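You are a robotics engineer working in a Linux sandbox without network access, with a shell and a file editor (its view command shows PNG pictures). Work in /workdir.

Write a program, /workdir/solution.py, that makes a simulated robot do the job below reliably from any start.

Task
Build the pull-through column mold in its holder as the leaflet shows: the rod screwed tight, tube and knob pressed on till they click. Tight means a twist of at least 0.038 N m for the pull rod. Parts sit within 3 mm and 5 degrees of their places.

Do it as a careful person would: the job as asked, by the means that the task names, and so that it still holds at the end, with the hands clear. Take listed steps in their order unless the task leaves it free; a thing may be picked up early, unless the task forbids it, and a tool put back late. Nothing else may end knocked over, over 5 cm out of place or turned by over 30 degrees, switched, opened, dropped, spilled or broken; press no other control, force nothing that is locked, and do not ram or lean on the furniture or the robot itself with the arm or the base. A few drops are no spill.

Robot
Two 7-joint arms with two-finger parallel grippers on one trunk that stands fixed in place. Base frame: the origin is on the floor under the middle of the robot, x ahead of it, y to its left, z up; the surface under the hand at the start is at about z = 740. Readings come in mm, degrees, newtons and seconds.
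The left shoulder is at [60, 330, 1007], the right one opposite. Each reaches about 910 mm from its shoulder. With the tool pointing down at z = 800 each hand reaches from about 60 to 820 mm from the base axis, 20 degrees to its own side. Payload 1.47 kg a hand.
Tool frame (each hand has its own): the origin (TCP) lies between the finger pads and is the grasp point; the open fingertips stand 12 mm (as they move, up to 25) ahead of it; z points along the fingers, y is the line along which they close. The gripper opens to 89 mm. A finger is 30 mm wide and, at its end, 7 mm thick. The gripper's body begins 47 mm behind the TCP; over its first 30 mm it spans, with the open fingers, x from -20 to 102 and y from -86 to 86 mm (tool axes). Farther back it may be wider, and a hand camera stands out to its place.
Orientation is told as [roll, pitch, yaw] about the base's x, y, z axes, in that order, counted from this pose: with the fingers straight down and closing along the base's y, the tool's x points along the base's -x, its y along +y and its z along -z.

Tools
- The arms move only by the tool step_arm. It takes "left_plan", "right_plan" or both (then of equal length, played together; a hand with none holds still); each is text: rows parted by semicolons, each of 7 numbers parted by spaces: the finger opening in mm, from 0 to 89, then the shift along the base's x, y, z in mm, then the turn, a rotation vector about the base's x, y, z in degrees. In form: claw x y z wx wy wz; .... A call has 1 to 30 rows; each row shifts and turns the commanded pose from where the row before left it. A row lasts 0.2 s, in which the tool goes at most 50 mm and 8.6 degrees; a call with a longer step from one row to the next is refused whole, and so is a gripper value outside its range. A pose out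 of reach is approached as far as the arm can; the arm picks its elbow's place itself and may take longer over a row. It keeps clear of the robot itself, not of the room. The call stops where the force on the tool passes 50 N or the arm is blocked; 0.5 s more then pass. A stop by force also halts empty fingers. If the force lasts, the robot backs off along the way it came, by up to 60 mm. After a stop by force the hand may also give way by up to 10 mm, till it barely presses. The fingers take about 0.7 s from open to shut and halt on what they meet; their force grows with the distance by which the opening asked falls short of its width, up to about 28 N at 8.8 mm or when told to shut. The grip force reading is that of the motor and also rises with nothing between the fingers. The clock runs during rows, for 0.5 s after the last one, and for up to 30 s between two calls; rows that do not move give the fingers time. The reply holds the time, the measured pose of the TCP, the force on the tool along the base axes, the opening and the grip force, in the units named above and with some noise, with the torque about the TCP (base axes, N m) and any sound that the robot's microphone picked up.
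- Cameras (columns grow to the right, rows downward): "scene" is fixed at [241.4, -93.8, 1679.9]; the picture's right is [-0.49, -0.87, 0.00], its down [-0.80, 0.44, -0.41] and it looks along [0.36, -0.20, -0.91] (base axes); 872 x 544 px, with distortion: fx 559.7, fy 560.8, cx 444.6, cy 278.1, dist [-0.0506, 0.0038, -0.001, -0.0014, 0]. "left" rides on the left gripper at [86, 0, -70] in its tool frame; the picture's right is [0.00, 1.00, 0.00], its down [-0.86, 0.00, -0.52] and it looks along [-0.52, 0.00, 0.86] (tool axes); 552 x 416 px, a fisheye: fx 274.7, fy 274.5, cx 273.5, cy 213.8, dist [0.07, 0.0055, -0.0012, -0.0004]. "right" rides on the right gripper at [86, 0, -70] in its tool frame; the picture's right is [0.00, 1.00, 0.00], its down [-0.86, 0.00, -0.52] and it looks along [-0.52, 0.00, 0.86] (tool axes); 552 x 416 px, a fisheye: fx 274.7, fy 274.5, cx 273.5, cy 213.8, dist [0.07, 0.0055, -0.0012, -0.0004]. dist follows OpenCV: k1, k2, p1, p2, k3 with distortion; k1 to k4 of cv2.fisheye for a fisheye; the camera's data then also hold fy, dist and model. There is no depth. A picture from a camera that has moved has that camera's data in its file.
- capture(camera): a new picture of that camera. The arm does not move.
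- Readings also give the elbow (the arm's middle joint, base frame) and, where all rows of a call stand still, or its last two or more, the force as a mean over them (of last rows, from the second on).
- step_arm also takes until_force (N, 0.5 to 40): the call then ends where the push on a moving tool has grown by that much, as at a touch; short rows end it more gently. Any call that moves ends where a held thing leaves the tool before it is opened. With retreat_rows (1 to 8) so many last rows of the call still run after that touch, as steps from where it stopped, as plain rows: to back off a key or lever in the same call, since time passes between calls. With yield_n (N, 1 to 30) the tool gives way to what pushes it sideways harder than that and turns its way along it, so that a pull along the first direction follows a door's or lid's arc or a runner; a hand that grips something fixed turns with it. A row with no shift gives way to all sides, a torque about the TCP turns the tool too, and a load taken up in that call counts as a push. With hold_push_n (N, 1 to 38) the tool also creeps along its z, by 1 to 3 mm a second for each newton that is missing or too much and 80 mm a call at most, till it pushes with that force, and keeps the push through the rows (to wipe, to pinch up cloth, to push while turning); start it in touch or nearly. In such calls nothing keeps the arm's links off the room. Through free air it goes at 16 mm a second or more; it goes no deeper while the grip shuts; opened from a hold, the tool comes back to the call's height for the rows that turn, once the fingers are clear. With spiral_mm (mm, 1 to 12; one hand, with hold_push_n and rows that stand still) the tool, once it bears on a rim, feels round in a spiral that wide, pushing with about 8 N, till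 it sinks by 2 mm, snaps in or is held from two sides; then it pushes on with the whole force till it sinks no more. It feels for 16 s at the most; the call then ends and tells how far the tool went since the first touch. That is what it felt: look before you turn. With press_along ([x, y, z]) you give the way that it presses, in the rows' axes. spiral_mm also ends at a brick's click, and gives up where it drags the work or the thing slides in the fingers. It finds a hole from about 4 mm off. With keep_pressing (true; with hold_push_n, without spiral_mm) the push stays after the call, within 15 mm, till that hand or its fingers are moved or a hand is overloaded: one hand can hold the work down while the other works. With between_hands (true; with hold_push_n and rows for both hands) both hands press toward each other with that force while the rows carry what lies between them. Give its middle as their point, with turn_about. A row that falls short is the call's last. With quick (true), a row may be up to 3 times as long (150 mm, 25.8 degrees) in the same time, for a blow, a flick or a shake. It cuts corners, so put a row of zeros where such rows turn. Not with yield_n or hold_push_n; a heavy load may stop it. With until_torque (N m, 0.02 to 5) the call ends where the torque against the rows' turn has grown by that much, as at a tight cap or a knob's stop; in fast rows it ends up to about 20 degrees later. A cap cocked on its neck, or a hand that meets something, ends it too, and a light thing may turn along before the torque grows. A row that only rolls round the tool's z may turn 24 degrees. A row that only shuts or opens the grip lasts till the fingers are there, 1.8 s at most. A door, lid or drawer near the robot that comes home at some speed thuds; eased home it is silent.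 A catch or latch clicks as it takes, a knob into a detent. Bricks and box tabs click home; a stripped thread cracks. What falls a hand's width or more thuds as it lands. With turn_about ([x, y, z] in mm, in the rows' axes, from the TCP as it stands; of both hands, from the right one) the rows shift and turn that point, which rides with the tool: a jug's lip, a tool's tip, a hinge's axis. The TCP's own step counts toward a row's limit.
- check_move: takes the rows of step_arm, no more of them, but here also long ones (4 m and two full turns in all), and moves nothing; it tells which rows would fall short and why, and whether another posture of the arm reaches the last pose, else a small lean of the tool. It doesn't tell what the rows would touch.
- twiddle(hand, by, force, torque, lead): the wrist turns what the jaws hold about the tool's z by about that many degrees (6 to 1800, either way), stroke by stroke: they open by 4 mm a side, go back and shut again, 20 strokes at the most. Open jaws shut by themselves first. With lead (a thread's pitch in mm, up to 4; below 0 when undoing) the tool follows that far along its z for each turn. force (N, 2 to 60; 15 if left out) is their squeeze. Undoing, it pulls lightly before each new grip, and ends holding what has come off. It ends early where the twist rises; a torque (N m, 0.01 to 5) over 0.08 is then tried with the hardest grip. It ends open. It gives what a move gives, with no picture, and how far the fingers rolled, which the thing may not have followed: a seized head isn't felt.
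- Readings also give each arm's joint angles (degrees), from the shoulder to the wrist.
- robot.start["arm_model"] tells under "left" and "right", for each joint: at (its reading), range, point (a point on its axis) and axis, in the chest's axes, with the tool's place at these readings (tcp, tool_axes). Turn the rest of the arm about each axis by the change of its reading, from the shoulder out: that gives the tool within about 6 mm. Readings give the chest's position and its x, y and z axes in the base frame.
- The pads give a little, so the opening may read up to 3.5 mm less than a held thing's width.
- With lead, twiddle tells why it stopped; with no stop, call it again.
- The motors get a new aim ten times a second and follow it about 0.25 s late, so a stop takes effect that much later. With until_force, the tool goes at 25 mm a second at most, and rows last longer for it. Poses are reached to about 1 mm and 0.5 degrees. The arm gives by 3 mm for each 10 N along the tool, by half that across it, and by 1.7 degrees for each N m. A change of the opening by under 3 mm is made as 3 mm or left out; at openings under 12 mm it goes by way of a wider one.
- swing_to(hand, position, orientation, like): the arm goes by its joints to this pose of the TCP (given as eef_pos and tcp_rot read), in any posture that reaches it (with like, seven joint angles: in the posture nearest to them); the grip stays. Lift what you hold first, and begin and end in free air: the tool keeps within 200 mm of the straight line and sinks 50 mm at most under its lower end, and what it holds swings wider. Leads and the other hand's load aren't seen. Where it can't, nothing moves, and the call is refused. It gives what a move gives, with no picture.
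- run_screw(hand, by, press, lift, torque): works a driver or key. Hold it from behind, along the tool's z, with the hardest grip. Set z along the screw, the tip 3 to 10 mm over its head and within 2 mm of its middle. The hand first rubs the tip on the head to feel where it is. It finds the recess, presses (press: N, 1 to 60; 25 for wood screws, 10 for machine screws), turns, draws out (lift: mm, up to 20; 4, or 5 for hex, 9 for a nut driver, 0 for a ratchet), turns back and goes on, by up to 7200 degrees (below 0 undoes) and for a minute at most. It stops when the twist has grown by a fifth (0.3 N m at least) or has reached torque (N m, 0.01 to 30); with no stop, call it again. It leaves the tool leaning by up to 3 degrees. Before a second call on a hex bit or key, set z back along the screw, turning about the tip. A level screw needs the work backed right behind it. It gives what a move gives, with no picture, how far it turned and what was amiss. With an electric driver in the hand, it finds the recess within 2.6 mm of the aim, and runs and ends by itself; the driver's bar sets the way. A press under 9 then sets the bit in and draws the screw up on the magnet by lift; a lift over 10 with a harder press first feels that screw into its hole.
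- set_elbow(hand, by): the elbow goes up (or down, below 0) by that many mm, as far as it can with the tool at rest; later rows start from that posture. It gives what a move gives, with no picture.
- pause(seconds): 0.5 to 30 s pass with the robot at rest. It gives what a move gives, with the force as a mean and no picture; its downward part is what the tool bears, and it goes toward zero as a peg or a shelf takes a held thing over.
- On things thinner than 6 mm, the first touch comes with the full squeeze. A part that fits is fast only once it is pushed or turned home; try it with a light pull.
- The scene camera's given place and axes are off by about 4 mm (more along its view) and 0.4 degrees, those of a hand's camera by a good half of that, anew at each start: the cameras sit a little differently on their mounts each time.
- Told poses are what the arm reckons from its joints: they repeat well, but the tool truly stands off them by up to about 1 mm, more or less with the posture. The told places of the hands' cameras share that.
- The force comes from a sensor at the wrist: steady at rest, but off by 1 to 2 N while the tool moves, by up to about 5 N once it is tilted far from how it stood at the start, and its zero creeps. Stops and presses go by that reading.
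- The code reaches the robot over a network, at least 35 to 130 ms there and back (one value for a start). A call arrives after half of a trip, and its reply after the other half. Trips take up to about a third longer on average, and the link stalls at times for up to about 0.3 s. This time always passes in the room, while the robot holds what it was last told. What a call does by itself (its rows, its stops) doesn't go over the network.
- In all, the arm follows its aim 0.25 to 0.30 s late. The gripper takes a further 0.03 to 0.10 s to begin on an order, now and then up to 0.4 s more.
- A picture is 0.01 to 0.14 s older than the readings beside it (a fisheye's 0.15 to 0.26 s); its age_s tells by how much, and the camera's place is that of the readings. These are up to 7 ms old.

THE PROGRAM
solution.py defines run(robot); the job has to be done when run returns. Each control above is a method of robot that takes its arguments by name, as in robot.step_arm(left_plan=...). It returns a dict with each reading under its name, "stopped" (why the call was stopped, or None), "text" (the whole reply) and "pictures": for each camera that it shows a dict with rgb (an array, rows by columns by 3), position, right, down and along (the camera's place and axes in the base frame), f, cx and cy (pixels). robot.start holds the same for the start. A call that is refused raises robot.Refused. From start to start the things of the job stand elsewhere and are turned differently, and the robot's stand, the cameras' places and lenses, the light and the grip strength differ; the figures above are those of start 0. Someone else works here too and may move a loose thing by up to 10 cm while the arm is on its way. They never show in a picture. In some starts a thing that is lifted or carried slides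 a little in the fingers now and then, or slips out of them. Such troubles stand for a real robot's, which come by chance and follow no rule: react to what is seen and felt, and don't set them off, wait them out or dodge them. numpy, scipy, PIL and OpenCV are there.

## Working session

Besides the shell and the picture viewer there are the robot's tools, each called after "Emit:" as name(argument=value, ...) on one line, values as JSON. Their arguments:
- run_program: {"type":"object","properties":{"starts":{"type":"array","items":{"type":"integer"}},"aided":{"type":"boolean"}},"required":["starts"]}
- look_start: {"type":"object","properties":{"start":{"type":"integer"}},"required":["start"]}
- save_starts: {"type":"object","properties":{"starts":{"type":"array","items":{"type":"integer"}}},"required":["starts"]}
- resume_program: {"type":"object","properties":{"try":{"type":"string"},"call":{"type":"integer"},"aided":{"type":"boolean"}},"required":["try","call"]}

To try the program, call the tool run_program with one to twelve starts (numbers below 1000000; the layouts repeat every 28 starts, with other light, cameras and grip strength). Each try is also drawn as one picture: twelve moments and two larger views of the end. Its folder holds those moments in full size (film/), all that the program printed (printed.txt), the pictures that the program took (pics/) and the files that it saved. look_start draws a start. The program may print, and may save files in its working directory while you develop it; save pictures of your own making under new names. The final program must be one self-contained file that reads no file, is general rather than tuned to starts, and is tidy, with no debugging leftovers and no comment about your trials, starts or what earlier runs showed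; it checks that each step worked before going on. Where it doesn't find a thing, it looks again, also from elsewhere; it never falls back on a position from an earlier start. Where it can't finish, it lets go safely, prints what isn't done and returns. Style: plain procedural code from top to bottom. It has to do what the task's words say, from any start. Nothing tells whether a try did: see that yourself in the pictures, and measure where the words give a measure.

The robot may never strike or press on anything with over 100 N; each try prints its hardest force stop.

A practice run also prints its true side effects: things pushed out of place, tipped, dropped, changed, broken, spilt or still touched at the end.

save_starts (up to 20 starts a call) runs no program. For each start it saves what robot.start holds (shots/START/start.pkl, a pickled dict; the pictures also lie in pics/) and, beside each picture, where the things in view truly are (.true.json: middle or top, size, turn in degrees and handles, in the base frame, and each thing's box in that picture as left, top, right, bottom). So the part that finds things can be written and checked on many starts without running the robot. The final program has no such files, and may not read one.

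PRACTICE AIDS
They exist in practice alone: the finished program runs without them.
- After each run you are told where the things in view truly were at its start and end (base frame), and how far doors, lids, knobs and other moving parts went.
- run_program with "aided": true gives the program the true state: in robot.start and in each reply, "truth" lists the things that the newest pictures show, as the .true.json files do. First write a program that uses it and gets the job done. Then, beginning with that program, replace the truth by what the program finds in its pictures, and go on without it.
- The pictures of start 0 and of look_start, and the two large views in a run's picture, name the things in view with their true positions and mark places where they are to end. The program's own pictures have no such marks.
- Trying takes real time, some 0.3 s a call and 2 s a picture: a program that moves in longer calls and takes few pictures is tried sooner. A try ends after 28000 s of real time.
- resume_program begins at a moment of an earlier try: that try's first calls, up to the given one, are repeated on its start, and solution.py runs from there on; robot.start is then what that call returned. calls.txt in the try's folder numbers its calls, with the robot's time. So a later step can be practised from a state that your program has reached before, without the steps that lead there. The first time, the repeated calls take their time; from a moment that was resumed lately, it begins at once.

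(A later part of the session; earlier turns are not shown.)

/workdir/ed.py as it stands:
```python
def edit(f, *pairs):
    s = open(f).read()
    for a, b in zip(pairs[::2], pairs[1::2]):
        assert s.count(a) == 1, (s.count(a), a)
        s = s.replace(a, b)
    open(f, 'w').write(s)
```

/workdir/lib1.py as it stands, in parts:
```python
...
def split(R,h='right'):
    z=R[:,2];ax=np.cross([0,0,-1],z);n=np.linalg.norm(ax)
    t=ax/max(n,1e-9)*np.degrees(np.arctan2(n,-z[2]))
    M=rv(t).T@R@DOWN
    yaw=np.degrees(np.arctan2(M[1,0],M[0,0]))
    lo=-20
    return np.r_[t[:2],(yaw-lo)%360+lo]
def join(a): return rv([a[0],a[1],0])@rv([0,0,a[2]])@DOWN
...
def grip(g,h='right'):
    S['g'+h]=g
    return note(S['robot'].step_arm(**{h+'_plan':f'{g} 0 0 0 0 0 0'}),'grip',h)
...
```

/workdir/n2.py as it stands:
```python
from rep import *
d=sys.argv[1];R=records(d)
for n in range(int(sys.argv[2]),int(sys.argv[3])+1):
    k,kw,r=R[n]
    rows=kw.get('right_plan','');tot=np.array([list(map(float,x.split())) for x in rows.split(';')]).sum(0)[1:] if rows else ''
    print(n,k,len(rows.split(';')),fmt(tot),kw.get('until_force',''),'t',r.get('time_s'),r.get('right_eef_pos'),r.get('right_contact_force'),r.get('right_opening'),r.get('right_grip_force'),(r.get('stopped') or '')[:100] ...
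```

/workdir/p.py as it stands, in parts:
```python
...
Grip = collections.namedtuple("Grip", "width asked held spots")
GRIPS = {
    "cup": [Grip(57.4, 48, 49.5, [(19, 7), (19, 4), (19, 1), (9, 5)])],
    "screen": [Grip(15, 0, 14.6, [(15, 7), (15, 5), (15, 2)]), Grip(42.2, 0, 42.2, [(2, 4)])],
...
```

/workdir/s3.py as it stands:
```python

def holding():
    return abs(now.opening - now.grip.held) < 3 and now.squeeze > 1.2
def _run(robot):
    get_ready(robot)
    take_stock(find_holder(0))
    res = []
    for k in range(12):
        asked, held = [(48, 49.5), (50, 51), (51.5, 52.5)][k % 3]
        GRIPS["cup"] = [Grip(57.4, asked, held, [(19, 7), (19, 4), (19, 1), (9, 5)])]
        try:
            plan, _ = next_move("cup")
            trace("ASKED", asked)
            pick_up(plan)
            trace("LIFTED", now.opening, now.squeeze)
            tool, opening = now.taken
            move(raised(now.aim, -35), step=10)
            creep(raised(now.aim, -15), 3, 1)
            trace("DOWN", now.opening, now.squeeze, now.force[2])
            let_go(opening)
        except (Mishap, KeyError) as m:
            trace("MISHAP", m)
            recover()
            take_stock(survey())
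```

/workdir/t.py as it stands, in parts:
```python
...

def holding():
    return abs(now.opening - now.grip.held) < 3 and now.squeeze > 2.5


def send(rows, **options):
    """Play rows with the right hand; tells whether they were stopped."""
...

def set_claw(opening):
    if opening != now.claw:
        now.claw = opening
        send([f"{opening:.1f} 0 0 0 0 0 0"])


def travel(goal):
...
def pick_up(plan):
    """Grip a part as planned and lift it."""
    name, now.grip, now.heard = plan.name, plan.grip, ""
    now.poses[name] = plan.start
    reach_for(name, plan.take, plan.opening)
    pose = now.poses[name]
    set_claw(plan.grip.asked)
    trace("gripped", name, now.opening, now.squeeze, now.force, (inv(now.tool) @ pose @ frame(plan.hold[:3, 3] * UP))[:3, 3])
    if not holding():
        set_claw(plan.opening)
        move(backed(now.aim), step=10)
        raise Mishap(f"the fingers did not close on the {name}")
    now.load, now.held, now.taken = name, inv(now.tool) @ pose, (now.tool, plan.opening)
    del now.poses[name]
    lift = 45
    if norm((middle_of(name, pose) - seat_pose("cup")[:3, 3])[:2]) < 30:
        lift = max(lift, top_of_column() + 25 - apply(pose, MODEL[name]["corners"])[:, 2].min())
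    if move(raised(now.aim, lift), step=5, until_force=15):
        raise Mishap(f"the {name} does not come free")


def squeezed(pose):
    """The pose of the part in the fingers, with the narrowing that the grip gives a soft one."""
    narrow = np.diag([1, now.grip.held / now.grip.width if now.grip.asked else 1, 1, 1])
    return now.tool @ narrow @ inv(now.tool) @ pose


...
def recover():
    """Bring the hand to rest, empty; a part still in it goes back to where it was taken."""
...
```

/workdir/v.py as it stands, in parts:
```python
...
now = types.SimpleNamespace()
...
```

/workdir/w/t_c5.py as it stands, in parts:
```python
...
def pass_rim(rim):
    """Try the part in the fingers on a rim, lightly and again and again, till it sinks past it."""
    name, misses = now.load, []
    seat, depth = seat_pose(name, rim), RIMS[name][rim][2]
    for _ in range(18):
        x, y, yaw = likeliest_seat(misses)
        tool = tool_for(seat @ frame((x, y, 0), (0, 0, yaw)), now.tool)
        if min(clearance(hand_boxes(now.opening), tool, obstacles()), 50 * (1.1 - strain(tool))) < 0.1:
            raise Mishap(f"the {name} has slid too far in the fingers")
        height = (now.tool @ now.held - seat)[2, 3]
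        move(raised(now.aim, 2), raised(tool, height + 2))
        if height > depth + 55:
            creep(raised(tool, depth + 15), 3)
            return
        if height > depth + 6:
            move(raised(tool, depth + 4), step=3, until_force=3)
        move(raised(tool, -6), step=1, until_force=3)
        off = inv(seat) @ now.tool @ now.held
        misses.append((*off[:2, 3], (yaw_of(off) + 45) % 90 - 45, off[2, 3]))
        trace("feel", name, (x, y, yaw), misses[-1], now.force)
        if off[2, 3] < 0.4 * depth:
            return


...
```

```bash
cd /workdir && cat > s4.py <<'EOF'
import glob,re,sys
for d in sorted(glob.glob(f'/workdir/runs/{sys.argv[1]}*')):
    L=[l.rstrip() for l in open(d+'/log.txt')]
    R={};cur=None
    for l in L:
        k=l.split()[1]
        if k=='ASKED': cur=R.setdefault(l.split()[2],[]);cur.append('')
        elif cur is None: continue
        elif k=='gripped': v=re.findall(r'-?\d+\.\d+',l);cur[-1]+=f'{v[0][:-1]}/{v[1][:-1]}/{v[4][:-1]}'
        elif k=='LIFTED': v=l.split();cur[-1]+=f'>{v[2][:-1]}/{v[3][:-1]}'
        elif k=='STOP': cur[-1]+='!'
        elif k=='MISHAP': cur[-1]+=' <'+l.split()[-3]+'>'
    print(d[-2:])
    for a,v in R.items(): print('   ',a[:4].ljust(4),' | '.join(v))
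EOF
python s4.py 035
```

```text
29
    48   44.3/16.6/3.9 <on> | 48.3/7.8/2.4>49.7/5.7 | 49.1/6.0/2.6>49.1/5.0 | 49.7/5.9/3.5>49.1/5.3
    50   51.6/4.3/2.2>51.6/3.5 | 51.6/4.3/2.8>51.6/3.5 | 51.6/3.7/2.8>51.6/3.8 | 51.6/3.9/1.5>51.6/4.0
    51.5 !52.4/2.8/-0.5>52.4/3.2 | 50.5/4.3/3.1>50.5/4.4 | 50.8/4.2/1.8>50.8/4.5 | !53.7/4.4/0.1! <from>
40
    48   50.0/4.9/2.3>49.6/4.3 | 50.0/4.4/2.5>49.6/4.1 | 49.6/4.8/3.2>49.6/4.6 | 50.0/4.2/2.5>49.6/3.9
    50   51.2/4.1/3.0>50.8/3.2 | 51.2/3.3/2.4>50.8/3.4 | 51.2/3.6/2.3>51.2/2.9 | 51.2/4.0/2.5>51.2/3.4
    51.5 !52.0/5.3/0.0>51.2/3.5 | !61.2/0.0/-0.1 <on> | !53.6/5.8/0.1>52.4/2.7 | 52.4/3.0/2.1>52.0/2.3
43
    48   49.6/4.4/2.7>49.6/4.2 | 49.6/5.2/3.5>49.3/4.0 | 49.6/5.1/2.7>49.6/4.4 | 49.3/4.7/3.7>48.7/4.3
    50   51.2/3.2/2.7>51.2/3.3 | 51.2/3.3/2.7>51.2/3.1 | 51.2/3.9/2.7>51.2/2.6 | 51.2/3.3/2.8>50.7/2.8
    51.5 50.7/3.6/2.1>50.7/3.4 | 50.7/4.4/1.8>50.7/3.6 | 50.7/4.1/3.9>52.4/2.2 | 52.4/3.5/2.6>52.1/2.0
44
    48   49.6/4.2/2.7>49.6/4.0 | 49.6/3.8/3.2>49.2/4.2 | 49.2/4.7/2.1>49.2/3.4 | 49.2/4.7/2.1>49.2/4.1
    50   51.1/3.4/2.3>51.1/3.0 | 51.1/3.2/1.5>51.1/2.3 | 51.1/3.1/1.7>51.1/2.5 | 51.1/3.2/1.4>51.1/3.2
    51.5 52.0/3.5/1.6>52.0/2.0 | 52.0/3.4/1.9>51.6/2.5 | 52.0/3.8/1.4>51.6/2.1 | 51.6/3.3/2.1>51.1/2.7
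47
    48   49.5/6.4/3.6>50.2/5.4 | 49.5/6.0/2.7>49.5/6.4 | 50.2/6.0/3.3>49.5/5.1 | 49.5/6.2/3.2>49.2/6.4
    50   51.5/4.4/2.7>51.5/3.5 | 51.5/4.1/2.8>51.5/3.7 | 51.2/4.5/2.0>51.2/4.7 | 51.5/4.3/2.0>51.5/3.8
    51.5 50.2/19.3/-0.1! <not> | !52.8/2.7/-0.1>52.8/2.6 | 48.8/18.7/1.7 <on> | 52.1/3.6/3.0>51.5/3.5
51
    48   48.4/6.2/3.4! <from> | 48.0/6.9/3.2! <from> | 49.3/4.6/2.7>49.3/4.5 | 45.5/20.8/4.9 <on>
    50   49.9/0.1/0.2 <on> | 49.3/5.8/3.0>48.8/4.5 | !51.3/7.0/-0.1>50.4/3.8 | 49.3/5.5/2.8>49.3/4.9
    51.5 50.4/4.0/2.2>50.4/3.5 | 50.8/4.5/2.8>50.8/3.3 | 50.4/4.2/3.0>50.4/3.2 | 50.4/4.4/2.2>49.9/3.5
56
    48   49.6/4.0/2.5>49.6/3.7 | 49.6/4.0/3.0>49.6/3.7 | 49.6/4.0/2.3>49.6/3.9 | 49.1/4.8/2.2>49.1/4.0
    50   51.2/2.7/2.5>51.2/2.7 | 51.2/3.3/3.6>51.2/3.0 | 51.2/3.1/2.2>51.2/2.7 | 51.2/3.9/3.0>50.3/2.8
    51.5 51.7/3.4/0.6>51.2/2.3 | !52.9/2.9/-0.2>52.0/1.5 | 51.7/2.7/0.4>51.7/2.4 | 52.0/3.2/0.8>52.0/2.1
57
    48   49.6/5.3/2.2>49.2/5.5 | 49.6/5.7/3.8>49.2/5.6 | 50.0/5.1/2.4>49.2/5.4 | 49.6/5.7/3.3>49.2/5.2
    50   51.6/3.7/2.4>51.6/3.3 | 51.6/4.6/2.3>51.6/3.7 | 51.6/4.3/3.3>51.6/3.3 | 51.6/3.9/1.2>51.6/2.8
    51.5 49.6/20.3/0.0! <not> | 50.8/4.9/2.5>50.8/4.5 | 50.8/4.7/2.1>50.8/4.3 | !52.8/4.6/2.1>52.4/2.9
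61
    48   48.4/7.1/4.9! <from> | !49.7/10.5/3.2! <from> | 49.7/5.9/2.7>49.7/4.6 | 48.8/10.1/3.8>49.1/4.6
    50   49.1/5.3/1.8>49.1/4.3 | 49.1/6.5/3.1>49.1/4.4 | !52.0/5.9/-0.4>51.2/2.8 <from> | !52.0/5.6/0.4! <from>
    51.5 50.4/3.9/1.5>50.4/4.4 | 50.8/3.8/3.1>50.8/3.5 | 50.4/4.3/1.5>50.1/3.5 | 50.1/4.6/1.9>50.1/4.4
62
    48   44.5/0.1/1.4 <on> | 49.1/4.1/3.6>49.1/4.0 | 49.7/4.5/3.5>49.1/3.5 | 49.1/4.9/3.0>49.1/3.7
    50   50.8/3.7/2.5>50.8/2.5 | 48.8/5.4/4.4>48.8/4.6 | 49.7/4.9/3.5>49.1/3.9 | 45.6/0.1/1.9 <on>
    51.5 50.1/3.6/2.8>49.7/3.6 | 50.1/4.3/2.8>50.1/3.6 | 50.8/3.3/3.7>50.8/2.8 | 50.1/3.7/3.3>50.1/3.2
```

```bash
cd /workdir && grep -a -h -B1 " gripped " runs/0[23]*/log.txt | grep -a -A1 STOP | grep -a gripped | grep -av "gripped cup" | head; echo ---; grep -a -h "gripped cone" runs/02[1-9]*/log.txt | awk '{printf "%s/%s ", $4,$5}'; echo; echo ---;  grep -a -h "gripped cone" runs/03[0-2]*/log.txt | awk '{printf "%s/%s ", $4,$5}'; echo; grep -a -h "MISHAP" runs/02[79]*/log.txt runs/03[0-2]*/log.txt | cut -d' ' -f3- | sort | uniq -c | sort -rn
```

```text
---
50.10/8.10 50.00/12.30 49.60/8.60 49.10/6.90 50.40/9.30 47.50/0.00 49.20/9.40 50.00/7.90 50.00/9.80 50.00/10.00 49.70/7.30 49.20/6.30 50.10/8.70 49.60/6.70 49.60/6.30 50.20/9.30 48.60/5.30 50.20/9.00 50.00/7.40 51.50/12.00 48.80/6.00 50.10/8.40 50.10/10.00 49.60/8.20 49.70/6.20 50.20/9.70 50.20/9.50 49.20/7.30 48.80/7.10 49.30/9.20 50.30/7.90 49.90/8.30 49.50/7.80 49.50/8.70 50.00/11.50 49.90/11.10 49.60/9.20 48.80/4.70 49.70/10.90 49.30/9.90 50.00/9.20 49.70/9.60 49.30/5.30 50.40/7.70 
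---
49.70/10.90 50.40/8.50 49.20/5.70 50.00/7.80 49.60/9.60 49.60/6.20 49.30/5.90 49.60/10.30 49.60/9.20 50.00/9.20 49.60/9.50 49.20/9.30 49.20/7.50 48.80/4.90 50.20/10.10 49.10/7.40 50.00/9.80 49.20/5.40 50.00/10.40 49.50/9.00 49.90/8.60 49.70/10.20 49.30/6.10 49.90/10.40 50.00/9.30 50.00/10.00 50.00/11.70 49.90/6.90 49.60/8.40 49.60/10.20 49.70/11.70 49.70/10.10 49.90/6.60 49.60/10.20 49.60/6.60 48.80/7.30 
     14 the cup has slipped from the fingers
     12 the hand did not get where it should
      8 the rod is not to be seen
      5 the fingers did not close on the cup
      3 the lid has slipped from the fingers
      3 the fingers met something on their way to the rod
      2 the tube has slipped from the fingers
      2 the screen does not go into its seat
      2 the rod does not go into its seat
      2 the knob is no longer where it was
      2 the knob has slipped from the fingers
      2 the fingers met something on their way to the cup
      2 the fingers did not close on the lid
      2 the fingers did not close on the knob
      2 the cup is no longer where it was
      2 the cone is no longer where it was
      1 the tube is no longer where it was
      1 the tube has not clicked home
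      1 the screen has slid too far in the fingers
      1 the rod is not to be seen in its seat
      1 the rod is no longer where it was
      1 the lid is no longer where it was
      1 the lid has slid too far in the fingers
      1 the knob does not go into its seat
      1 the fingers met something on their way to the screen
      1 the fingers met something on their way to the lid
      1 the fingers did not close on the screen
      1 the cup does not come free
      1 no grip reaches the lid
```

```bash
cd /workdir && python - <<'EOF'
from ed import edit
edit('t.py','''def set_claw(opening):
    if opening != now.claw:
        now.claw = opening
        send([f"{opening:.1f} 0 0 0 0 0 0"])
''','''def set_claw(opening):
    """Open or shut the fingers; tells whether they were stopped."""
    rows = [] if opening == now.claw else [f"{opening:.1f} 0 0 0 0 0 0"]
    now.claw = opening
    return send(rows)
''','''    set_claw(plan.grip.asked)
''','''    stopped = set_claw(plan.grip.asked)
''','''    if not holding():
        set_claw(plan.opening)''','''    if stopped or not holding():
        set_claw(plan.opening)''','now.squeeze > 2.5','now.squeeze > 1.5',
'now.grip.held / now.grip.width if','now.opening / now.grip.width if')
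edit('p.py','Grip(57.4, 48, 49.5,','Grip(57.4, 49.5, 50.5,')
edit('s3.py','''def holding():
    return abs(now.opening - now.grip.held) < 3 and now.squeeze > 1.2
''','','[(48, 49.5), (50, 51), (51.5, 52.5)][k % 3]','[(49.5, 50.5), (49, 50.2), (50, 51)][k % 3]','range(12)','range(15)')
EOF
grep -n "now.claw" t.py
./mk.sh v.py p.py t.py dev.py s3.py; python -c "import solution"
```

```text
35:    rows = [" ".join(f"{number:.3f}" for number in (now.claw, *(end - start)[:3, 3], *turn_of(end @ inv(start))))
48:    rows = [] if opening == now.claw else [f"{opening:.1f} 0 0 0 0 0 0"]
49:    now.claw = opening
108:    now.robot, now.heard, now.claw, now.load, now.wood = robot, "", WIDE, None, None
441:    now.aim, now.claw = now.tool, now.opening
```

Emit:
run_program(starts=[29,47,51,61,62,40])

```text
start 29: the program ran to its end; ended at 526 s after 313 calls; force stops 0; side effects: none; picture: runs/036_start29/film.png
truly, at the start (base frame, mm): foot cup middle [592.0, -152.0, 752.0], turned -55.0 degrees; pattern screen middle [441.0, -313.0, 750.0], turned -174.0 degrees; guide lid middle [472.0, -178.0, 748.0], turned -34.0 degrees; pouring cone middle [598.0, -538.0, 757.0], turned 33.0 degrees; pull rod middle [562.0, -404.0, 821.0], turned 91.0 degrees; square tube middle [354.0, -157.0, 765.0], turned 95.0 degrees; pull knob middle [618.0, -590.0, 751.0], turned 30.0 degrees; bottle cap middle [543.0, 30.0, 755.0], turned 90.0 degrees; dripper middle [483.0, 60.0, 752.0], turned 90.0 degrees; parts block middle [563.0, -436.0, 755.0], turned -89.0 degrees; bottle cap middle [608.0, 30.0, 755.0], turned 90.0 degrees; dripper middle [483.0, 120.0, 752.0], turned 90.0 degrees; bottle cap middle [673.0, 30.0, 755.0], turned 90.0 degrees; dripper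 middle [483.0, 180.0, 752.0], turned 90.0 degrees; column mold leaflet middle [822.0, -396.0, 873.0], turned -84.0 degrees
truly, at the end (base frame, mm): foot cup middle [680.0, -103.0, 752.0], turned -55.0 degrees; pattern screen middle [441.0, -313.0, 750.0], turned -174.0 degrees; guide lid middle [472.0, -178.0, 748.0], turned -34.0 degrees; pouring cone middle [598.0, -538.0, 757.0], turned 33.0 degrees; pull rod middle [562.0, -404.0, 821.0], turned 91.0 degrees; square tube middle [354.0, -157.0, 765.0], turned 95.0 degrees; pull knob middle [618.0, -590.0, 751.0], turned 30.0 degrees; bottle cap middle [673.0, 30.0, 755.0], turned 90.0 degrees; bottle cap middle [608.0, 30.0, 755.0], turned 90.0 degrees; bottle cap middle [543.0, 30.0, 755.0], turned 90.0 degrees; dripper middle [483.0, 60.0, 752.0], turned 90.0 degrees; dripper middle [483.0, 120.0, 752.0], turned 90.0 degrees; column mold leaflet middle [822.0, -396.0, 873.0], turned -84.0 degrees; rosemary scent bottle middle [498.0, 395.0, 788.0], turned -87.0 degrees; dripper middle [483.0, 180.0, 752.0], turned 90.0 degrees; parts block middle [563.0, -436.0, 755.0], turned -89.0 degrees

start 47: the program ran to its end; ended at 555 s after 324 calls; force stops 0; side effects: none; picture: runs/036_start47/film.png
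truly, at the start (base frame, mm): foot cup middle [505.0, -47.0, 752.0], turned 153.0 degrees; pattern screen middle [699.0, -485.0, 750.0], turned -57.0 degrees; guide lid middle [446.0, -416.0, 748.0], turned -39.0 degrees; pouring cone middle [684.0, -144.0, 762.0], turned 59.0 degrees; pull rod middle [596.0, -400.0, 821.0], turned 66.0 degrees; square tube middle [410.0, -151.0, 765.0], turned -130.0 degrees; pull knob middle [673.0, -317.0, 751.0], turned -42.0 degrees; bottle cap middle [543.0, 30.0, 755.0], turned 90.0 degrees; dripper middle [483.0, 60.0, 752.0], turned 90.0 degrees; dripper middle [483.0, 120.0, 752.0], turned 90.0 degrees; bottle cap middle [608.0, 30.0, 755.0], turned 90.0 degrees; parts block middle [583.0, -430.0, 755.0], turned -114.0 degrees; dripper middle [483.0, 180.0, 752.0], turned 90.0 degrees; bottle cap middle [673.0, 30.0, 755.0], turned 90.0 degrees
truly, at the end (base frame, mm): foot cup middle [507.0, -44.0, 752.0], turned 156.0 degrees; pattern screen middle [699.0, -485.0, 750.0], turned -57.0 degrees; guide lid middle [446.0, -416.0, 748.0], turned -39.0 degrees; pouring cone middle [684.0, -144.0, 762.0], turned 59.0 degrees; pull rod middle [596.0, -400.0, 821.0], turned 66.0 degrees; square tube middle [410.0, -151.0, 765.0], turned -130.0 degrees; pull knob middle [673.0, -317.0, 751.0], turned -42.0 degrees; bottle cap middle [543.0, 30.0, 755.0], turned 90.0 degrees; dripper middle [483.0, 60.0, 752.0], turned 90.0 degrees; bottle cap middle [608.0, 30.0, 755.0], turned 90.0 degrees; dripper middle [483.0, 120.0, 752.0], turned 90.0 degrees; bottle cap middle [673.0, 30.0, 755.0], turned 90.0 degrees; dripper middle [483.0, 180.0, 752.0], turned 90.0 degrees; rosemary scent bottle middle [498.0, 395.0, 788.0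], turned -87.0 degrees; spearmint scent bottle middle [588.0, 415.0, 788.0], turned -86.0 degrees; parts block middle [583.0, -430.0, 755.0], turned -114.0 degrees

start 51: the program ran to its end; ended at 122 s after 71 calls; force stops 0; side effects: none; picture: runs/036_start51/film.png
truly, at the start (base frame, mm): foot cup middle [653.0, -274.0, 752.0], turned 82.0 degrees; pattern screen middle [549.0, -191.0, 750.0], turned 166.0 degrees; guide lid middle [436.0, -334.0, 748.0], turned 154.0 degrees; pouring cone middle [525.0, -315.0, 762.0], turned 109.0 degrees; pull rod middle [573.0, -534.0, 821.0], turned 112.0 degrees; square tube middle [707.0, -376.0, 765.0], turned -178.0 degrees; pull knob middle [488.0, -423.0, 751.0], turned 10.0 degrees; dripper middle [483.0, -40.0, 752.0], turned 90.0 degrees; bottle cap middle [543.0, -70.0, 755.0], turned 90.0 degrees; dripper middle [483.0, 20.0, 752.0], turned 90.0 degrees; bottle cap middle [608.0, -70.0, 755.0], turned 90.0 degrees; dripper middle [483.0, 80.0, 752.0], turned 90.0 degrees; bottle cap middle [673.0, -70.0, 755.0], turned 90.0 degrees; parts block middle [585.0, -563.0, 755.0], turned -68.0 degrees; rosemary scent bottle middle [498.0, 295.0, 788.0], turned -87.0 degrees
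truly, at the end (base frame, mm): foot cup middle [718.0, -202.0, 752.0], turned 82.0 degrees; pattern screen middle [549.0, -191.0, 750.0], turned 166.0 degrees; guide lid middle [436.0, -334.0, 748.0], turned 154.0 degrees; pouring cone middle [525.0, -315.0, 762.0], turned 109.0 degrees; pull rod middle [573.0, -534.0, 821.0], turned 112.0 degrees; square tube middle [707.0, -376.0, 765.0], turned -178.0 degrees; pull knob middle [488.0, -423.0, 751.0], turned 10.0 degrees; bottle cap middle [673.0, -70.0, 755.0], turned 90.0 degrees; bottle cap middle [608.0, -70.0, 755.0], turned 90.0 degrees; bottle cap middle [543.0, -70.0, 755.0], turned 90.0 degrees; column mold leaflet middle [882.0, -380.0, 873.0], turned -90.0 degrees; dripper middle [483.0, -40.0, 752.0], turned 90.0 degrees; dripper middle [483.0, 20.0, 752.0], turned 90.0 degrees; rosemary scent bottle middle [498.0, 295.0, 788.0], turned -87.0 degrees; scent bottle leaflet middle [882.0, 120.0, 873.0], turned -90.0 degrees; dripper middle [483.0, 80.0, 752.0], turned 90.0 degrees
k_up
    raise Mishap(f"the {name} does not come free")
<run_path>.Mishap: the cup does not come free

During handling of the above exception, another exception occurred:

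Traceback (most recent call last):
  File "solution.py", line 1484, in run
    try: _run(Rec(robot))
         ~~~~^^^^^^^^^^^^
  File "solution.py", line 1506, in _run
    recover()
    ~~~~~~~^^
  File "solution.py", line 1478, in call
    return fn(*a, **kw)
  File "solution.py", line 1414, in recover
    move(raised(now.aim, max(top_of_column() + 25 - (now.tool @ now.held)[2, 3], 0)), step=10)
    ~~~~^^^^^^^^^^^^^^^^^^^^^^^^^^^^^^^^^^^^^^^^^^^^^^^^^^^^^^^^^^^^^^^^^^^^^^^^^^^^^^^^^^^^^^
  File "solution.py", line 961, in move
    stopped = send(rows, **options)
  File "solution.py", line 952, in send
    raise Mishap(f"the {name} has slipped from the fingers")
<run_path>.Mishap: the cup has slipped from the fingers

start 61: the program ran to its end; ended at 235 s after 141 calls; force stops 0; side effects: none; picture: runs/036_start61/film.png
truly, at the start (base frame, mm): foot cup middle [436.0, -177.0, 752.0], turned 53.0 degrees; pattern screen middle [676.0, -215.0, 750.0], turned -73.0 degrees; guide lid middle [532.0, -121.0, 748.0], turned -26.0 degrees; pouring cone middle [696.0, -411.0, 762.0], turned 36.0 degrees; pull rod middle [620.0, -412.0, 821.0], turned 90.0 degrees; square tube middle [678.0, -71.0, 765.0], turned 148.0 degrees; pull knob middle [487.0, -308.0, 751.0], turned -175.0 degrees; dripper middle [483.0, 60.0, 752.0], turned 90.0 degrees; bottle cap middle [543.0, 30.0, 755.0], turned 90.0 degrees; dripper middle [483.0, 120.0, 752.0], turned 90.0 degrees; bottle cap middle [608.0, 30.0, 755.0], turned 90.0 degrees; dripper middle [483.0, 180.0, 752.0], turned 90.0 degrees; bottle cap middle [673.0, 30.0, 755.0], turned 90.0 degrees; parts block middle [620.0, -444.0, 755.0], turned -90.0 degrees
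truly, at the end (base frame, mm): foot cup middle [434.0, -178.0, 752.0], turned 53.0 degrees; pattern screen middle [676.0, -215.0, 750.0], turned -73.0 degrees; guide lid middle [532.0, -121.0, 748.0], turned -26.0 degrees; pouring cone middle [696.0, -411.0, 762.0], turned 36.0 degrees; pull rod middle [620.0, -412.0, 821.0], turned 90.0 degrees; square tube middle [678.0, -71.0, 765.0], turned 148.0 degrees; pull knob middle [487.0, -308.0, 751.0], turned -175.0 degrees; bottle cap middle [543.0, 30.0, 755.0], turned 90.0 degrees; dripper middle [483.0, 60.0, 752.0], turned 90.0 degrees; bottle cap middle [608.0, 30.0, 755.0], turned 90.0 degrees; dripper middle [483.0, 120.0, 752.0], turned 90.0 degrees; bottle cap middle [673.0, 30.0, 755.0], turned 90.0 degrees; parts block middle [620.0, -444.0, 755.0], turned -90.0 degrees; rosemary scent bottle middle [498.0, 395.0, 788.0], turned -87.0 degrees; dripper middle [483.0, 180.0, 752.0], turned 90.0 degrees; spearmint scent bottle middle [588.0, 415.0, 788.0], turned -86.0 degrees
k_up
    raise Mishap(f"the {name} does not come free")
<run_path>.Mishap: the cup does not come free

During handling of the above exception, another exception occurred:

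Traceback (most recent call last):
  File "solution.py", line 1484, in run
    try: _run(Rec(robot))
         ~~~~^^^^^^^^^^^^
  File "solution.py", line 1506, in _run
    recover()
    ~~~~~~~^^
  File "solution.py", line 1478, in call
    return fn(*a, **kw)
  File "solution.py", line 1414, in recover
    move(raised(now.aim, max(top_of_column() + 25 - (now.tool @ now.held)[2, 3], 0)), step=10)
    ~~~~^^^^^^^^^^^^^^^^^^^^^^^^^^^^^^^^^^^^^^^^^^^^^^^^^^^^^^^^^^^^^^^^^^^^^^^^^^^^^^^^^^^^^^
  File "solution.py", line 961, in move
    stopped = send(rows, **options)
  File "solution.py", line 952, in send
    raise Mishap(f"the {name} has slipped from the fingers")
<run_path>.Mishap: the cup has slipped from the fingers

start 62: the program ran to its end; ended at 245 s after 146 calls; force stops 0; side effects: none; picture: runs/036_start62/film.png
truly, at the start (base frame, mm): foot cup middle [671.0, -443.0, 752.0], turned -120.0 degrees; pattern screen middle [428.0, -331.0, 750.0], turned -29.0 degrees; guide lid middle [594.0, -89.0, 748.0], turned -45.0 degrees; pouring cone middle [506.0, -295.0, 762.0], turned 34.0 degrees; pull rod middle [567.0, -441.0, 821.0], turned 87.0 degrees; square tube middle [404.0, -163.0, 765.0], turned 175.0 degrees; pull knob middle [548.0, -182.0, 751.0], turned -41.0 degrees; bottle cap middle [543.0, 30.0, 755.0], turned 90.0 degrees; dripper middle [483.0, 60.0, 752.0], turned 90.0 degrees; bottle cap middle [608.0, 30.0, 755.0], turned 90.0 degrees; dripper middle [483.0, 120.0, 752.0], turned 90.0 degrees; bottle cap middle [673.0, 30.0, 755.0], turned 90.0 degrees; dripper middle [483.0, 180.0, 752.0], turned 90.0 degrees; parts block middle [566.0, -473.0, 755.0], turned -93.0 degrees
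truly, at the end (base frame, mm): foot cup middle [676.0, -445.0, 752.0], turned -120.0 degrees; pattern screen middle [428.0, -331.0, 750.0], turned -29.0 degrees; guide lid middle [594.0, -89.0, 748.0], turned -45.0 degrees; pouring cone middle [506.0, -295.0, 762.0], turned 34.0 degrees; pull rod middle [567.0, -441.0, 821.0], turned 87.0 degrees; square tube middle [404.0, -163.0, 765.0], turned 175.0 degrees; pull knob middle [548.0, -182.0, 751.0], turned -41.0 degrees; parts block middle [566.0, -473.0, 755.0], turned -93.0 degrees; column mold leaflet middle [871.0, -292.0, 873.0], turned -88.0 degrees; rosemary scent bottle middle [498.0, 395.0, 788.0], turned -87.0 degrees; spearmint scent bottle middle [588.0, 415.0, 788.0], turned -86.0 degrees; dripper middle [483.0, 180.0, 752.0], turned 90.0 degrees; notched rail middle [473.0, 605.0, 750.0], turned -90.0 degrees; eucalyptus scent bottle middle [683.0, 385.0, 788.0], turned -96.0 degrees; notched rail middle [525.0, 605.0, 750.0], turned -90.0 degrees; dripper middle [483.0, 120.0, 752.0], turned 90.0 degrees
k_up
    raise Mishap(f"the {name} does not come free")
<run_path>.Mishap: the cup does not come free

During handling of the above exception, another exception occurred:

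Traceback (most recent call last):
  File "solution.py", line 1484, in run
    try: _run(Rec(robot))
         ~~~~^^^^^^^^^^^^
  File "solution.py", line 1506, in _run
    recover()
    ~~~~~~~^^
  File "solution.py", line 1478, in call
    return fn(*a, **kw)
  File "solution.py", line 1414, in recover
    move(raised(now.aim, max(top_of_column() + 25 - (now.tool @ now.held)[2, 3], 0)), step=10)
    ~~~~^^^^^^^^^^^^^^^^^^^^^^^^^^^^^^^^^^^^^^^^^^^^^^^^^^^^^^^^^^^^^^^^^^^^^^^^^^^^^^^^^^^^^^
  File "solution.py", line 961, in move
    stopped = send(rows, **options)
  File "solution.py", line 952, in send
    raise Mishap(f"the {name} has slipped from the fingers")
<run_path>.Mishap: the cup has slipped from the fingers

start 40: the program ran to its end; ended at 397 s after 256 calls; force stops 0; side effects: none; picture: runs/036_start40/film.png
truly, at the start (base frame, mm): foot cup middle [820.0, -255.0, 752.0], turned -106.0 degrees; pattern screen middle [751.0, -141.0, 750.0], turned -94.0 degrees; guide lid middle [472.0, -299.0, 748.0], turned 27.0 degrees; pouring cone middle [575.0, -508.0, 757.0], turned 111.0 degrees; pull rod middle [622.0, -417.0, 821.0], turned 116.0 degrees; square tube middle [479.0, -88.0, 765.0], turned 76.0 degrees; pull knob middle [537.0, -215.0, 751.0], turned 3.0 degrees; dripper middle [583.0, 60.0, 752.0], turned 90.0 degrees; bottle cap middle [643.0, 30.0, 755.0], turned 90.0 degrees; dripper middle [583.0, 120.0, 752.0], turned 90.0 degrees; dripper middle [583.0, 180.0, 752.0], turned 90.0 degrees; bottle cap middle [708.0, 30.0, 755.0], turned 90.0 degrees; parts block middle [636.0, -446.0, 755.0], turned -64.0 degrees; bottle cap middle [773.0, 30.0, 755.0], turned 90.0 degrees
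truly, at the end (base frame, mm): foot cup middle [828.0, -259.0, 752.0], turned -104.0 degrees; pattern screen middle [751.0, -141.0, 750.0], turned -94.0 degrees; guide lid middle [472.0, -299.0, 748.0], turned 27.0 degrees; pouring cone middle [575.0, -508.0, 757.0], turned 111.0 degrees; pull rod middle [622.0, -417.0, 821.0], turned 116.0 degrees; square tube middle [479.0, -88.0, 765.0], turned 76.0 degrees; pull knob middle [537.0, -215.0, 751.0], turned 3.0 degrees; column mold leaflet middle [980.0, -302.0, 873.0], turned -91.0 degrees; parts block middle [636.0, -446.0, 755.0], turned -64.0 degrees; bottle cap middle [773.0, 30.0, 755.0], turned 90.0 degrees; bottle cap middle [708.0, 30.0, 755.0], turned 90.0 degrees; bottle cap middle [643.0, 30.0, 755.0], turned 90.0 degrees; rosemary scent bottle middle [598.0, 395.0, 788.0], turned -87.0 degrees; dripper middle [583.0, 60.0, 752.0], turned 90.0 degrees; dripper middle [583.0, 120.0, 752.0], turned 90.0 degrees; spearmint scent bottle middle [688.0, 415.0, 788.0], turned -86.0 degrees
```

```bash
cd /workdir && python s4.py 036
```

```text
29
    49.5  <where> | !50.5/5.6/-0.2 <on> | 45.1/15.0/4.9 <on> | !49.7/7.2/-0.5 <on> | !50.5/7.2/0.3 <on>
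    49   50.8/4.5/2.3>50.8/4.3 | 50.5/5.4/2.8>50.0/4.7 | 50.8/4.6/2.9>50.8/4.2 | 50.5/4.4/3.3>50.5/4.3 | 50.0/5.0/2.1>50.0/5.0
    50   51.3/4.5/2.4>51.3/3.7 | 51.6/4.3/3.0>51.3/3.6 | 51.3/4.0/2.3>51.3/3.9 | 51.6/4.7/2.0>51.6/3.3 | 51.3/3.8/2.0>51.3/3.7
40
    49.5 50.8/3.9/2.8>50.8/5.3 | 50.4/4.6/2.8>50.4/3.5 | 50.8/3.8/3.8>50.4/3.8 | 50.4/3.7/2.8>50.4/3.9 | 50.4/4.4/2.5>50.4/3.6
    49   50.4/4.6/2.4>50.4/4.3 | 50.4/4.3/2.8>50.4/3.7 | 50.4/3.6/2.3>50.4/3.2 | 50.4/4.3/2.8! <from> | 50.4/4.3/3.4>50.4/3.6
    50   51.6/3.6/2.9>51.2/3.0 | 51.2/4.1/2.6>51.2/3.0 | 51.2/3.9/2.3>51.2/3.4 | 51.2/3.6/3.0>51.2/3.0 | 51.2/3.4/2.2>51.2/3.6
47
    49.5 50.5/6.5/2.8! <from> | 50.2/5.8/3.0! <from> | 50.8/4.6/2.7>50.8/4.4 | 50.2/0.0/-0.1 <on> | 45.5/15.1/5.1 <on>
    49   50.8/4.7/2.7>50.8/4.1 | 50.5/5.7/3.5>50.2/5.0 | 50.8/5.0/3.0>50.5/4.8 | 50.8/4.8/2.5>50.8/4.7 | 50.5/5.8/3.8>50.2/5.1
    50   51.2/4.1/2.3>51.2/4.5 | 51.5/4.3/2.3>51.5/4.5 | 51.5/4.6/1.5>51.5/3.6 | 48.5/21.1/0.8! <not> | 51.5/3.8/2.2>51.5/3.3
51
    49.5 49.9/0.1/0.1 <on>
    49   48.0/18.1/1.2! <not>!
61
    49.5 50.1/5.9/4.4! <from> | 48.4/6.3/1.6>48.4/5.5
    49   48.4/6.3/1.5>48.4/5.6 | 49.7/6.9/0.5! <from>
    50   49.1/5.9/4.6>49.1/4.7 | 48.8/19.4/2.7! <not>!
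62
    49.5 50.4/3.9/2.5>50.4/2.8 | !49.7/6.5/-0.1 <on>
    49   !50.4/4.0/0.2 <on> | 49.1/6.4/2.9! <not>!
    50   45.2/0.1/1.5 <on>
```

```bash
cd /workdir && grep -a -m3 -n "gripped" runs/035_start51/log.txt runs/035_start61/log.txt runs/035_start29/log.txt | cut -c1-90; python n2.py 036_start47 38 41 | cut -c1-170; cat > s2.py <<'EOF'
def run(robot):
    def show(r):
        return f"{r['right_opening']}/{r['right_grip_force']}" + ("!" if r["stopped"] else "")
    out = []
    for wide in (71.4, 85):
        for asked in (44, 46, 47, 48, 49, 50, 51, 52, 53, 54, 55):
            t = robot.step_arm(right_plan=f"{wide} 0 0 0 0 0 0")["time_s"]
            r = robot.step_arm(right_plan=f"{asked} 0 0 0 0 0 0")
            line = [f"{r['time_s'] - t:.1f}s", show(r)] + [show(robot.pause(seconds=0.5)) for _ in range(3)]
            line += [show(robot.step_arm(right_plan=f"{asked} 0 0 0 0 0 0")) for _ in range(2)]
            out.append(f"{wide} {asked} " + " ".join(line))
    open("out.txt", "w").write("\n".join(out) + "\n")
EOF
cp s2.py solution.py
```

```text
runs/035_start51/log.txt:26:38 gripped cup 48.40 6.20 [-0.90 0.10 3.40] [0.74 0.18 1.32]
runs/035_start51/log.txt:49:67 gripped cup 49.90 0.10 [0.00 0.40 0.20] [0.20 -0.24 -0.15]
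runs/035_start51/log.txt:71:97 gripped cup 50.40 4.00 [-0.20 -0.40 2.20] [0.11 -0.37 1.39]
runs/035_start61/log.txt:26:39 gripped cup 48.40 7.10 [-1.80 -0.90 4.90] [0.33 0.12 0.90]
runs/035_start61/log.txt:49:68 gripped cup 49.10 5.30 [0.50 1.30 1.80] [-0.17 -0.30 0.88]
runs/035_start61/log.txt:56:82 gripped cup 50.40 3.90 [-0.40 0.00 1.50] [-0.54 0.06 0.22]
runs/035_start29/log.txt:27:38 gripped cup 44.30 16.60 [0.40 1.00 3.90] [-0.84 -0.20 1.49]
runs/035_start29/log.txt:49:68 gripped cup 51.60 4.30 [0.40 -0.30 2.20] [-0.25 0.31 0.93]
runs/035_start29/log.txt:57:82 gripped cup 52.40 2.80 [-0.20 0.10 -0.50] [0.40 0.44 -0.02]
38 step_arm 1 [0.00 0.00 0.00 0.00 0.00 0.00]  t 72.7 [506.1, -46.9, 775.3] [0.7, -0.8, 2.8] 50.5 6.5 
39 step_arm 10 [0.00 0.00 45.00 0.00 0.00 0.00] 15 t 75.3 [505.5, -46.8, 819.2] [-0.2, -0.2, 0.1] 49.2 0.0 stopped in row 10 (right hand): the held thing left the tool; t
40 step_arm 1 [0.00 0.00 0.00 0.00 0.00 0.00]  t 76.6 [505.4, -46.8, 819.1] [-0.1, -0.2, 0.0] 88.8 0.0 
41 step_arm 17 [-85.50 -403.20 260.80 0.63 0.29 -63.40]  t 80.9 [419.6, -449.9, 1080.1] [-0.2, -0.2, 0.0] 88.8 0.1 
```

Emit:
resume_program(try="035_start51", call=37)

```text
start 51: the program ran to its end; ended at 226 s after 154 calls; force stops 0; side effects: cm cup is still touched; picture: runs/037_start51/film.png
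truly, at the start (base frame, mm): foot cup middle [653.0, -274.0, 752.0], turned 82.0 degrees; pattern screen middle [549.0, -191.0, 750.0], turned 166.0 degrees; guide lid middle [436.0, -334.0, 748.0], turned 154.0 degrees; pouring cone middle [525.0, -315.0, 762.0], turned 109.0 degrees; pull rod middle [573.0, -534.0, 821.0], turned 112.0 degrees; square tube middle [707.0, -376.0, 765.0], turned -178.0 degrees; pull knob middle [488.0, -423.0, 751.0], turned 10.0 degrees; dripper middle [483.0, -40.0, 752.0], turned 90.0 degrees; bottle cap middle [543.0, -70.0, 755.0], turned 90.0 degrees; dripper middle [483.0, 20.0, 752.0], turned 90.0 degrees; bottle cap middle [608.0, -70.0, 755.0], turned 90.0 degrees; dripper middle [483.0, 80.0, 752.0], turned 90.0 degrees; bottle cap middle [673.0, -70.0, 755.0], turned 90.0 degrees; parts block middle [585.0, -563.0, 755.0], turned -68.0 degrees; rosemary scent bottle middle [498.0, 295.0, 788.0], turned -87.0 degrees
truly, at the end (base frame, mm): foot cup middle [669.0, -275.0, 752.0], turned 82.0 degrees; pattern screen middle [549.0, -191.0, 750.0], turned 166.0 degrees; guide lid middle [436.0, -334.0, 748.0], turned 154.0 degrees; pouring cone middle [525.0, -315.0, 762.0], turned 109.0 degrees; pull rod middle [573.0, -534.0, 821.0], turned 112.0 degrees; square tube middle [707.0, -376.0, 765.0], turned -178.0 degrees; pull knob middle [488.0, -423.0, 751.0], turned 10.0 degrees; bottle cap middle [673.0, -70.0, 755.0], turned 90.0 degrees; bottle cap middle [608.0, -70.0, 755.0], turned 90.0 degrees; bottle cap middle [543.0, -70.0, 755.0], turned 90.0 degrees; column mold leaflet middle [882.0, -380.0, 873.0], turned -90.0 degrees; dripper middle [483.0, -40.0, 752.0], turned 90.0 degrees; parts block middle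 [585.0, -563.0, 755.0], turned -68.0 degrees; dripper middle [483.0, 20.0, 752.0], turned 90.0 degrees; rosemary scent bottle middle [498.0, 295.0, 788.0], turned -87.0 degrees; notched rail middle [473.0, 505.0, 750.0], turned -90.0 degrees
```

```bash
cd /workdir && cat runs/037_start51/out.txt
```

```text
71.4 44 1.8s 46.4/8.3 46.4/9.0 46.4/8.7 46.4/8.2 46.4/8.1 46.4/8.6
71.4 46 1.6s 47.5/6.9 47.5/7.0 47.5/7.1 47.5/6.6 47.5/6.4 47.5/7.1
71.4 47 0.9s 47.5/8.1 49.3/10.3 51.7/1.1 50.8/4.0 46.4/22.3 47.5/5.4
71.4 48 0.9s 48.4/6.7 48.4/6.1 48.8/6.3 49.9/9.8 49.9/10.1 49.3/7.8
71.4 49 1.0s 49.9/4.2 50.4/4.0 50.4/3.2 50.4/4.5 50.4/3.7 50.4/4.5
71.4 50 1.0s 49.3/5.5 49.3/5.4 49.3/5.1 49.3/4.2 49.3/5.0 49.3/5.1
71.4 51 0.9s 50.4/4.9 50.4/4.1 50.4/4.1 50.4/3.7 50.4/3.8 50.4/3.8
71.4 52 1.2s 50.8/3.6 51.3/3.8 51.3/3.1 51.3/3.5 51.3/3.2 51.3/3.2
71.4 53 1.0s 53.7/2.0 53.7/2.3 53.7/2.5 53.7/2.2 53.7/2.0 53.7/2.1
71.4 54 1.0s 54.3/1.9 54.3/1.4 54.3/1.6 54.3/1.5 54.3/1.2 54.3/1.5
71.4 55 1.2s 54.8/1.6 54.8/1.2 54.8/1.7 54.8/1.3 54.8/1.5 54.8/1.6
85 44 1.4s 45.5/7.7 46.0/8.4 46.0/8.3 46.0/8.6 46.0/8.0 46.0/8.5
85 46 1.7s 47.5/6.8 47.5/6.6 47.5/7.2 47.5/7.2 47.5/7.0 47.5/6.4
85 47 2.1s 48.8/5.7 48.0/6.3 48.0/5.8 48.0/6.3 48.0/6.0 48.0/6.0
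85 48 1.7s 48.8/4.9 48.8/5.7 48.8/5.3 48.8/5.5 48.8/5.8 48.8/5.8
85 49 1.2s 50.4/3.6 50.4/3.9 50.4/3.9 50.4/4.1 50.4/4.5 50.4/4.3
85 50 2.4s 54.3/2.4! 50.4/4.3 50.4/3.6 50.4/3.8 50.4/3.7 50.4/3.4
85 51 1.2s 49.9/5.0 49.9/4.0 49.9/4.3 49.9/4.5 49.9/4.1 49.9/4.5
85 52 1.5s 54.3/2.5! 51.9/3.1 51.9/3.0 51.9/3.3 51.9/3.1 51.9/2.8
85 53 1.1s 53.7/2.2 53.7/2.6 53.7/2.3 53.7/2.0 53.7/2.0 53.7/2.2
85 54 1.4s 54.3/2.2 54.3/1.3 54.3/1.6 54.3/1.2 54.3/1.7 54.3/2.1
85 55 1.0s 54.3/2.2 54.3/1.4 54.3/1.3 54.3/1.9 54.3/1.5 54.3/2.0
```

```bash
cd /workdir && python - <<'EOF'
from ed import edit
edit('s3.py','[(49.5, 50.5), (49, 50.2), (50, 51)][k % 3]','[(46, 48), (45, 47.3), (44, 46.5)][k % 3]','''            recover()
            take_stock''','''            try: recover()
            except Mishap: recover()
            take_stock''','range(15)','range(18)')
EOF
./mk.sh v.py p.py t.py dev.py s3.py; python -c "import solution"
```

```text
(no output)
```

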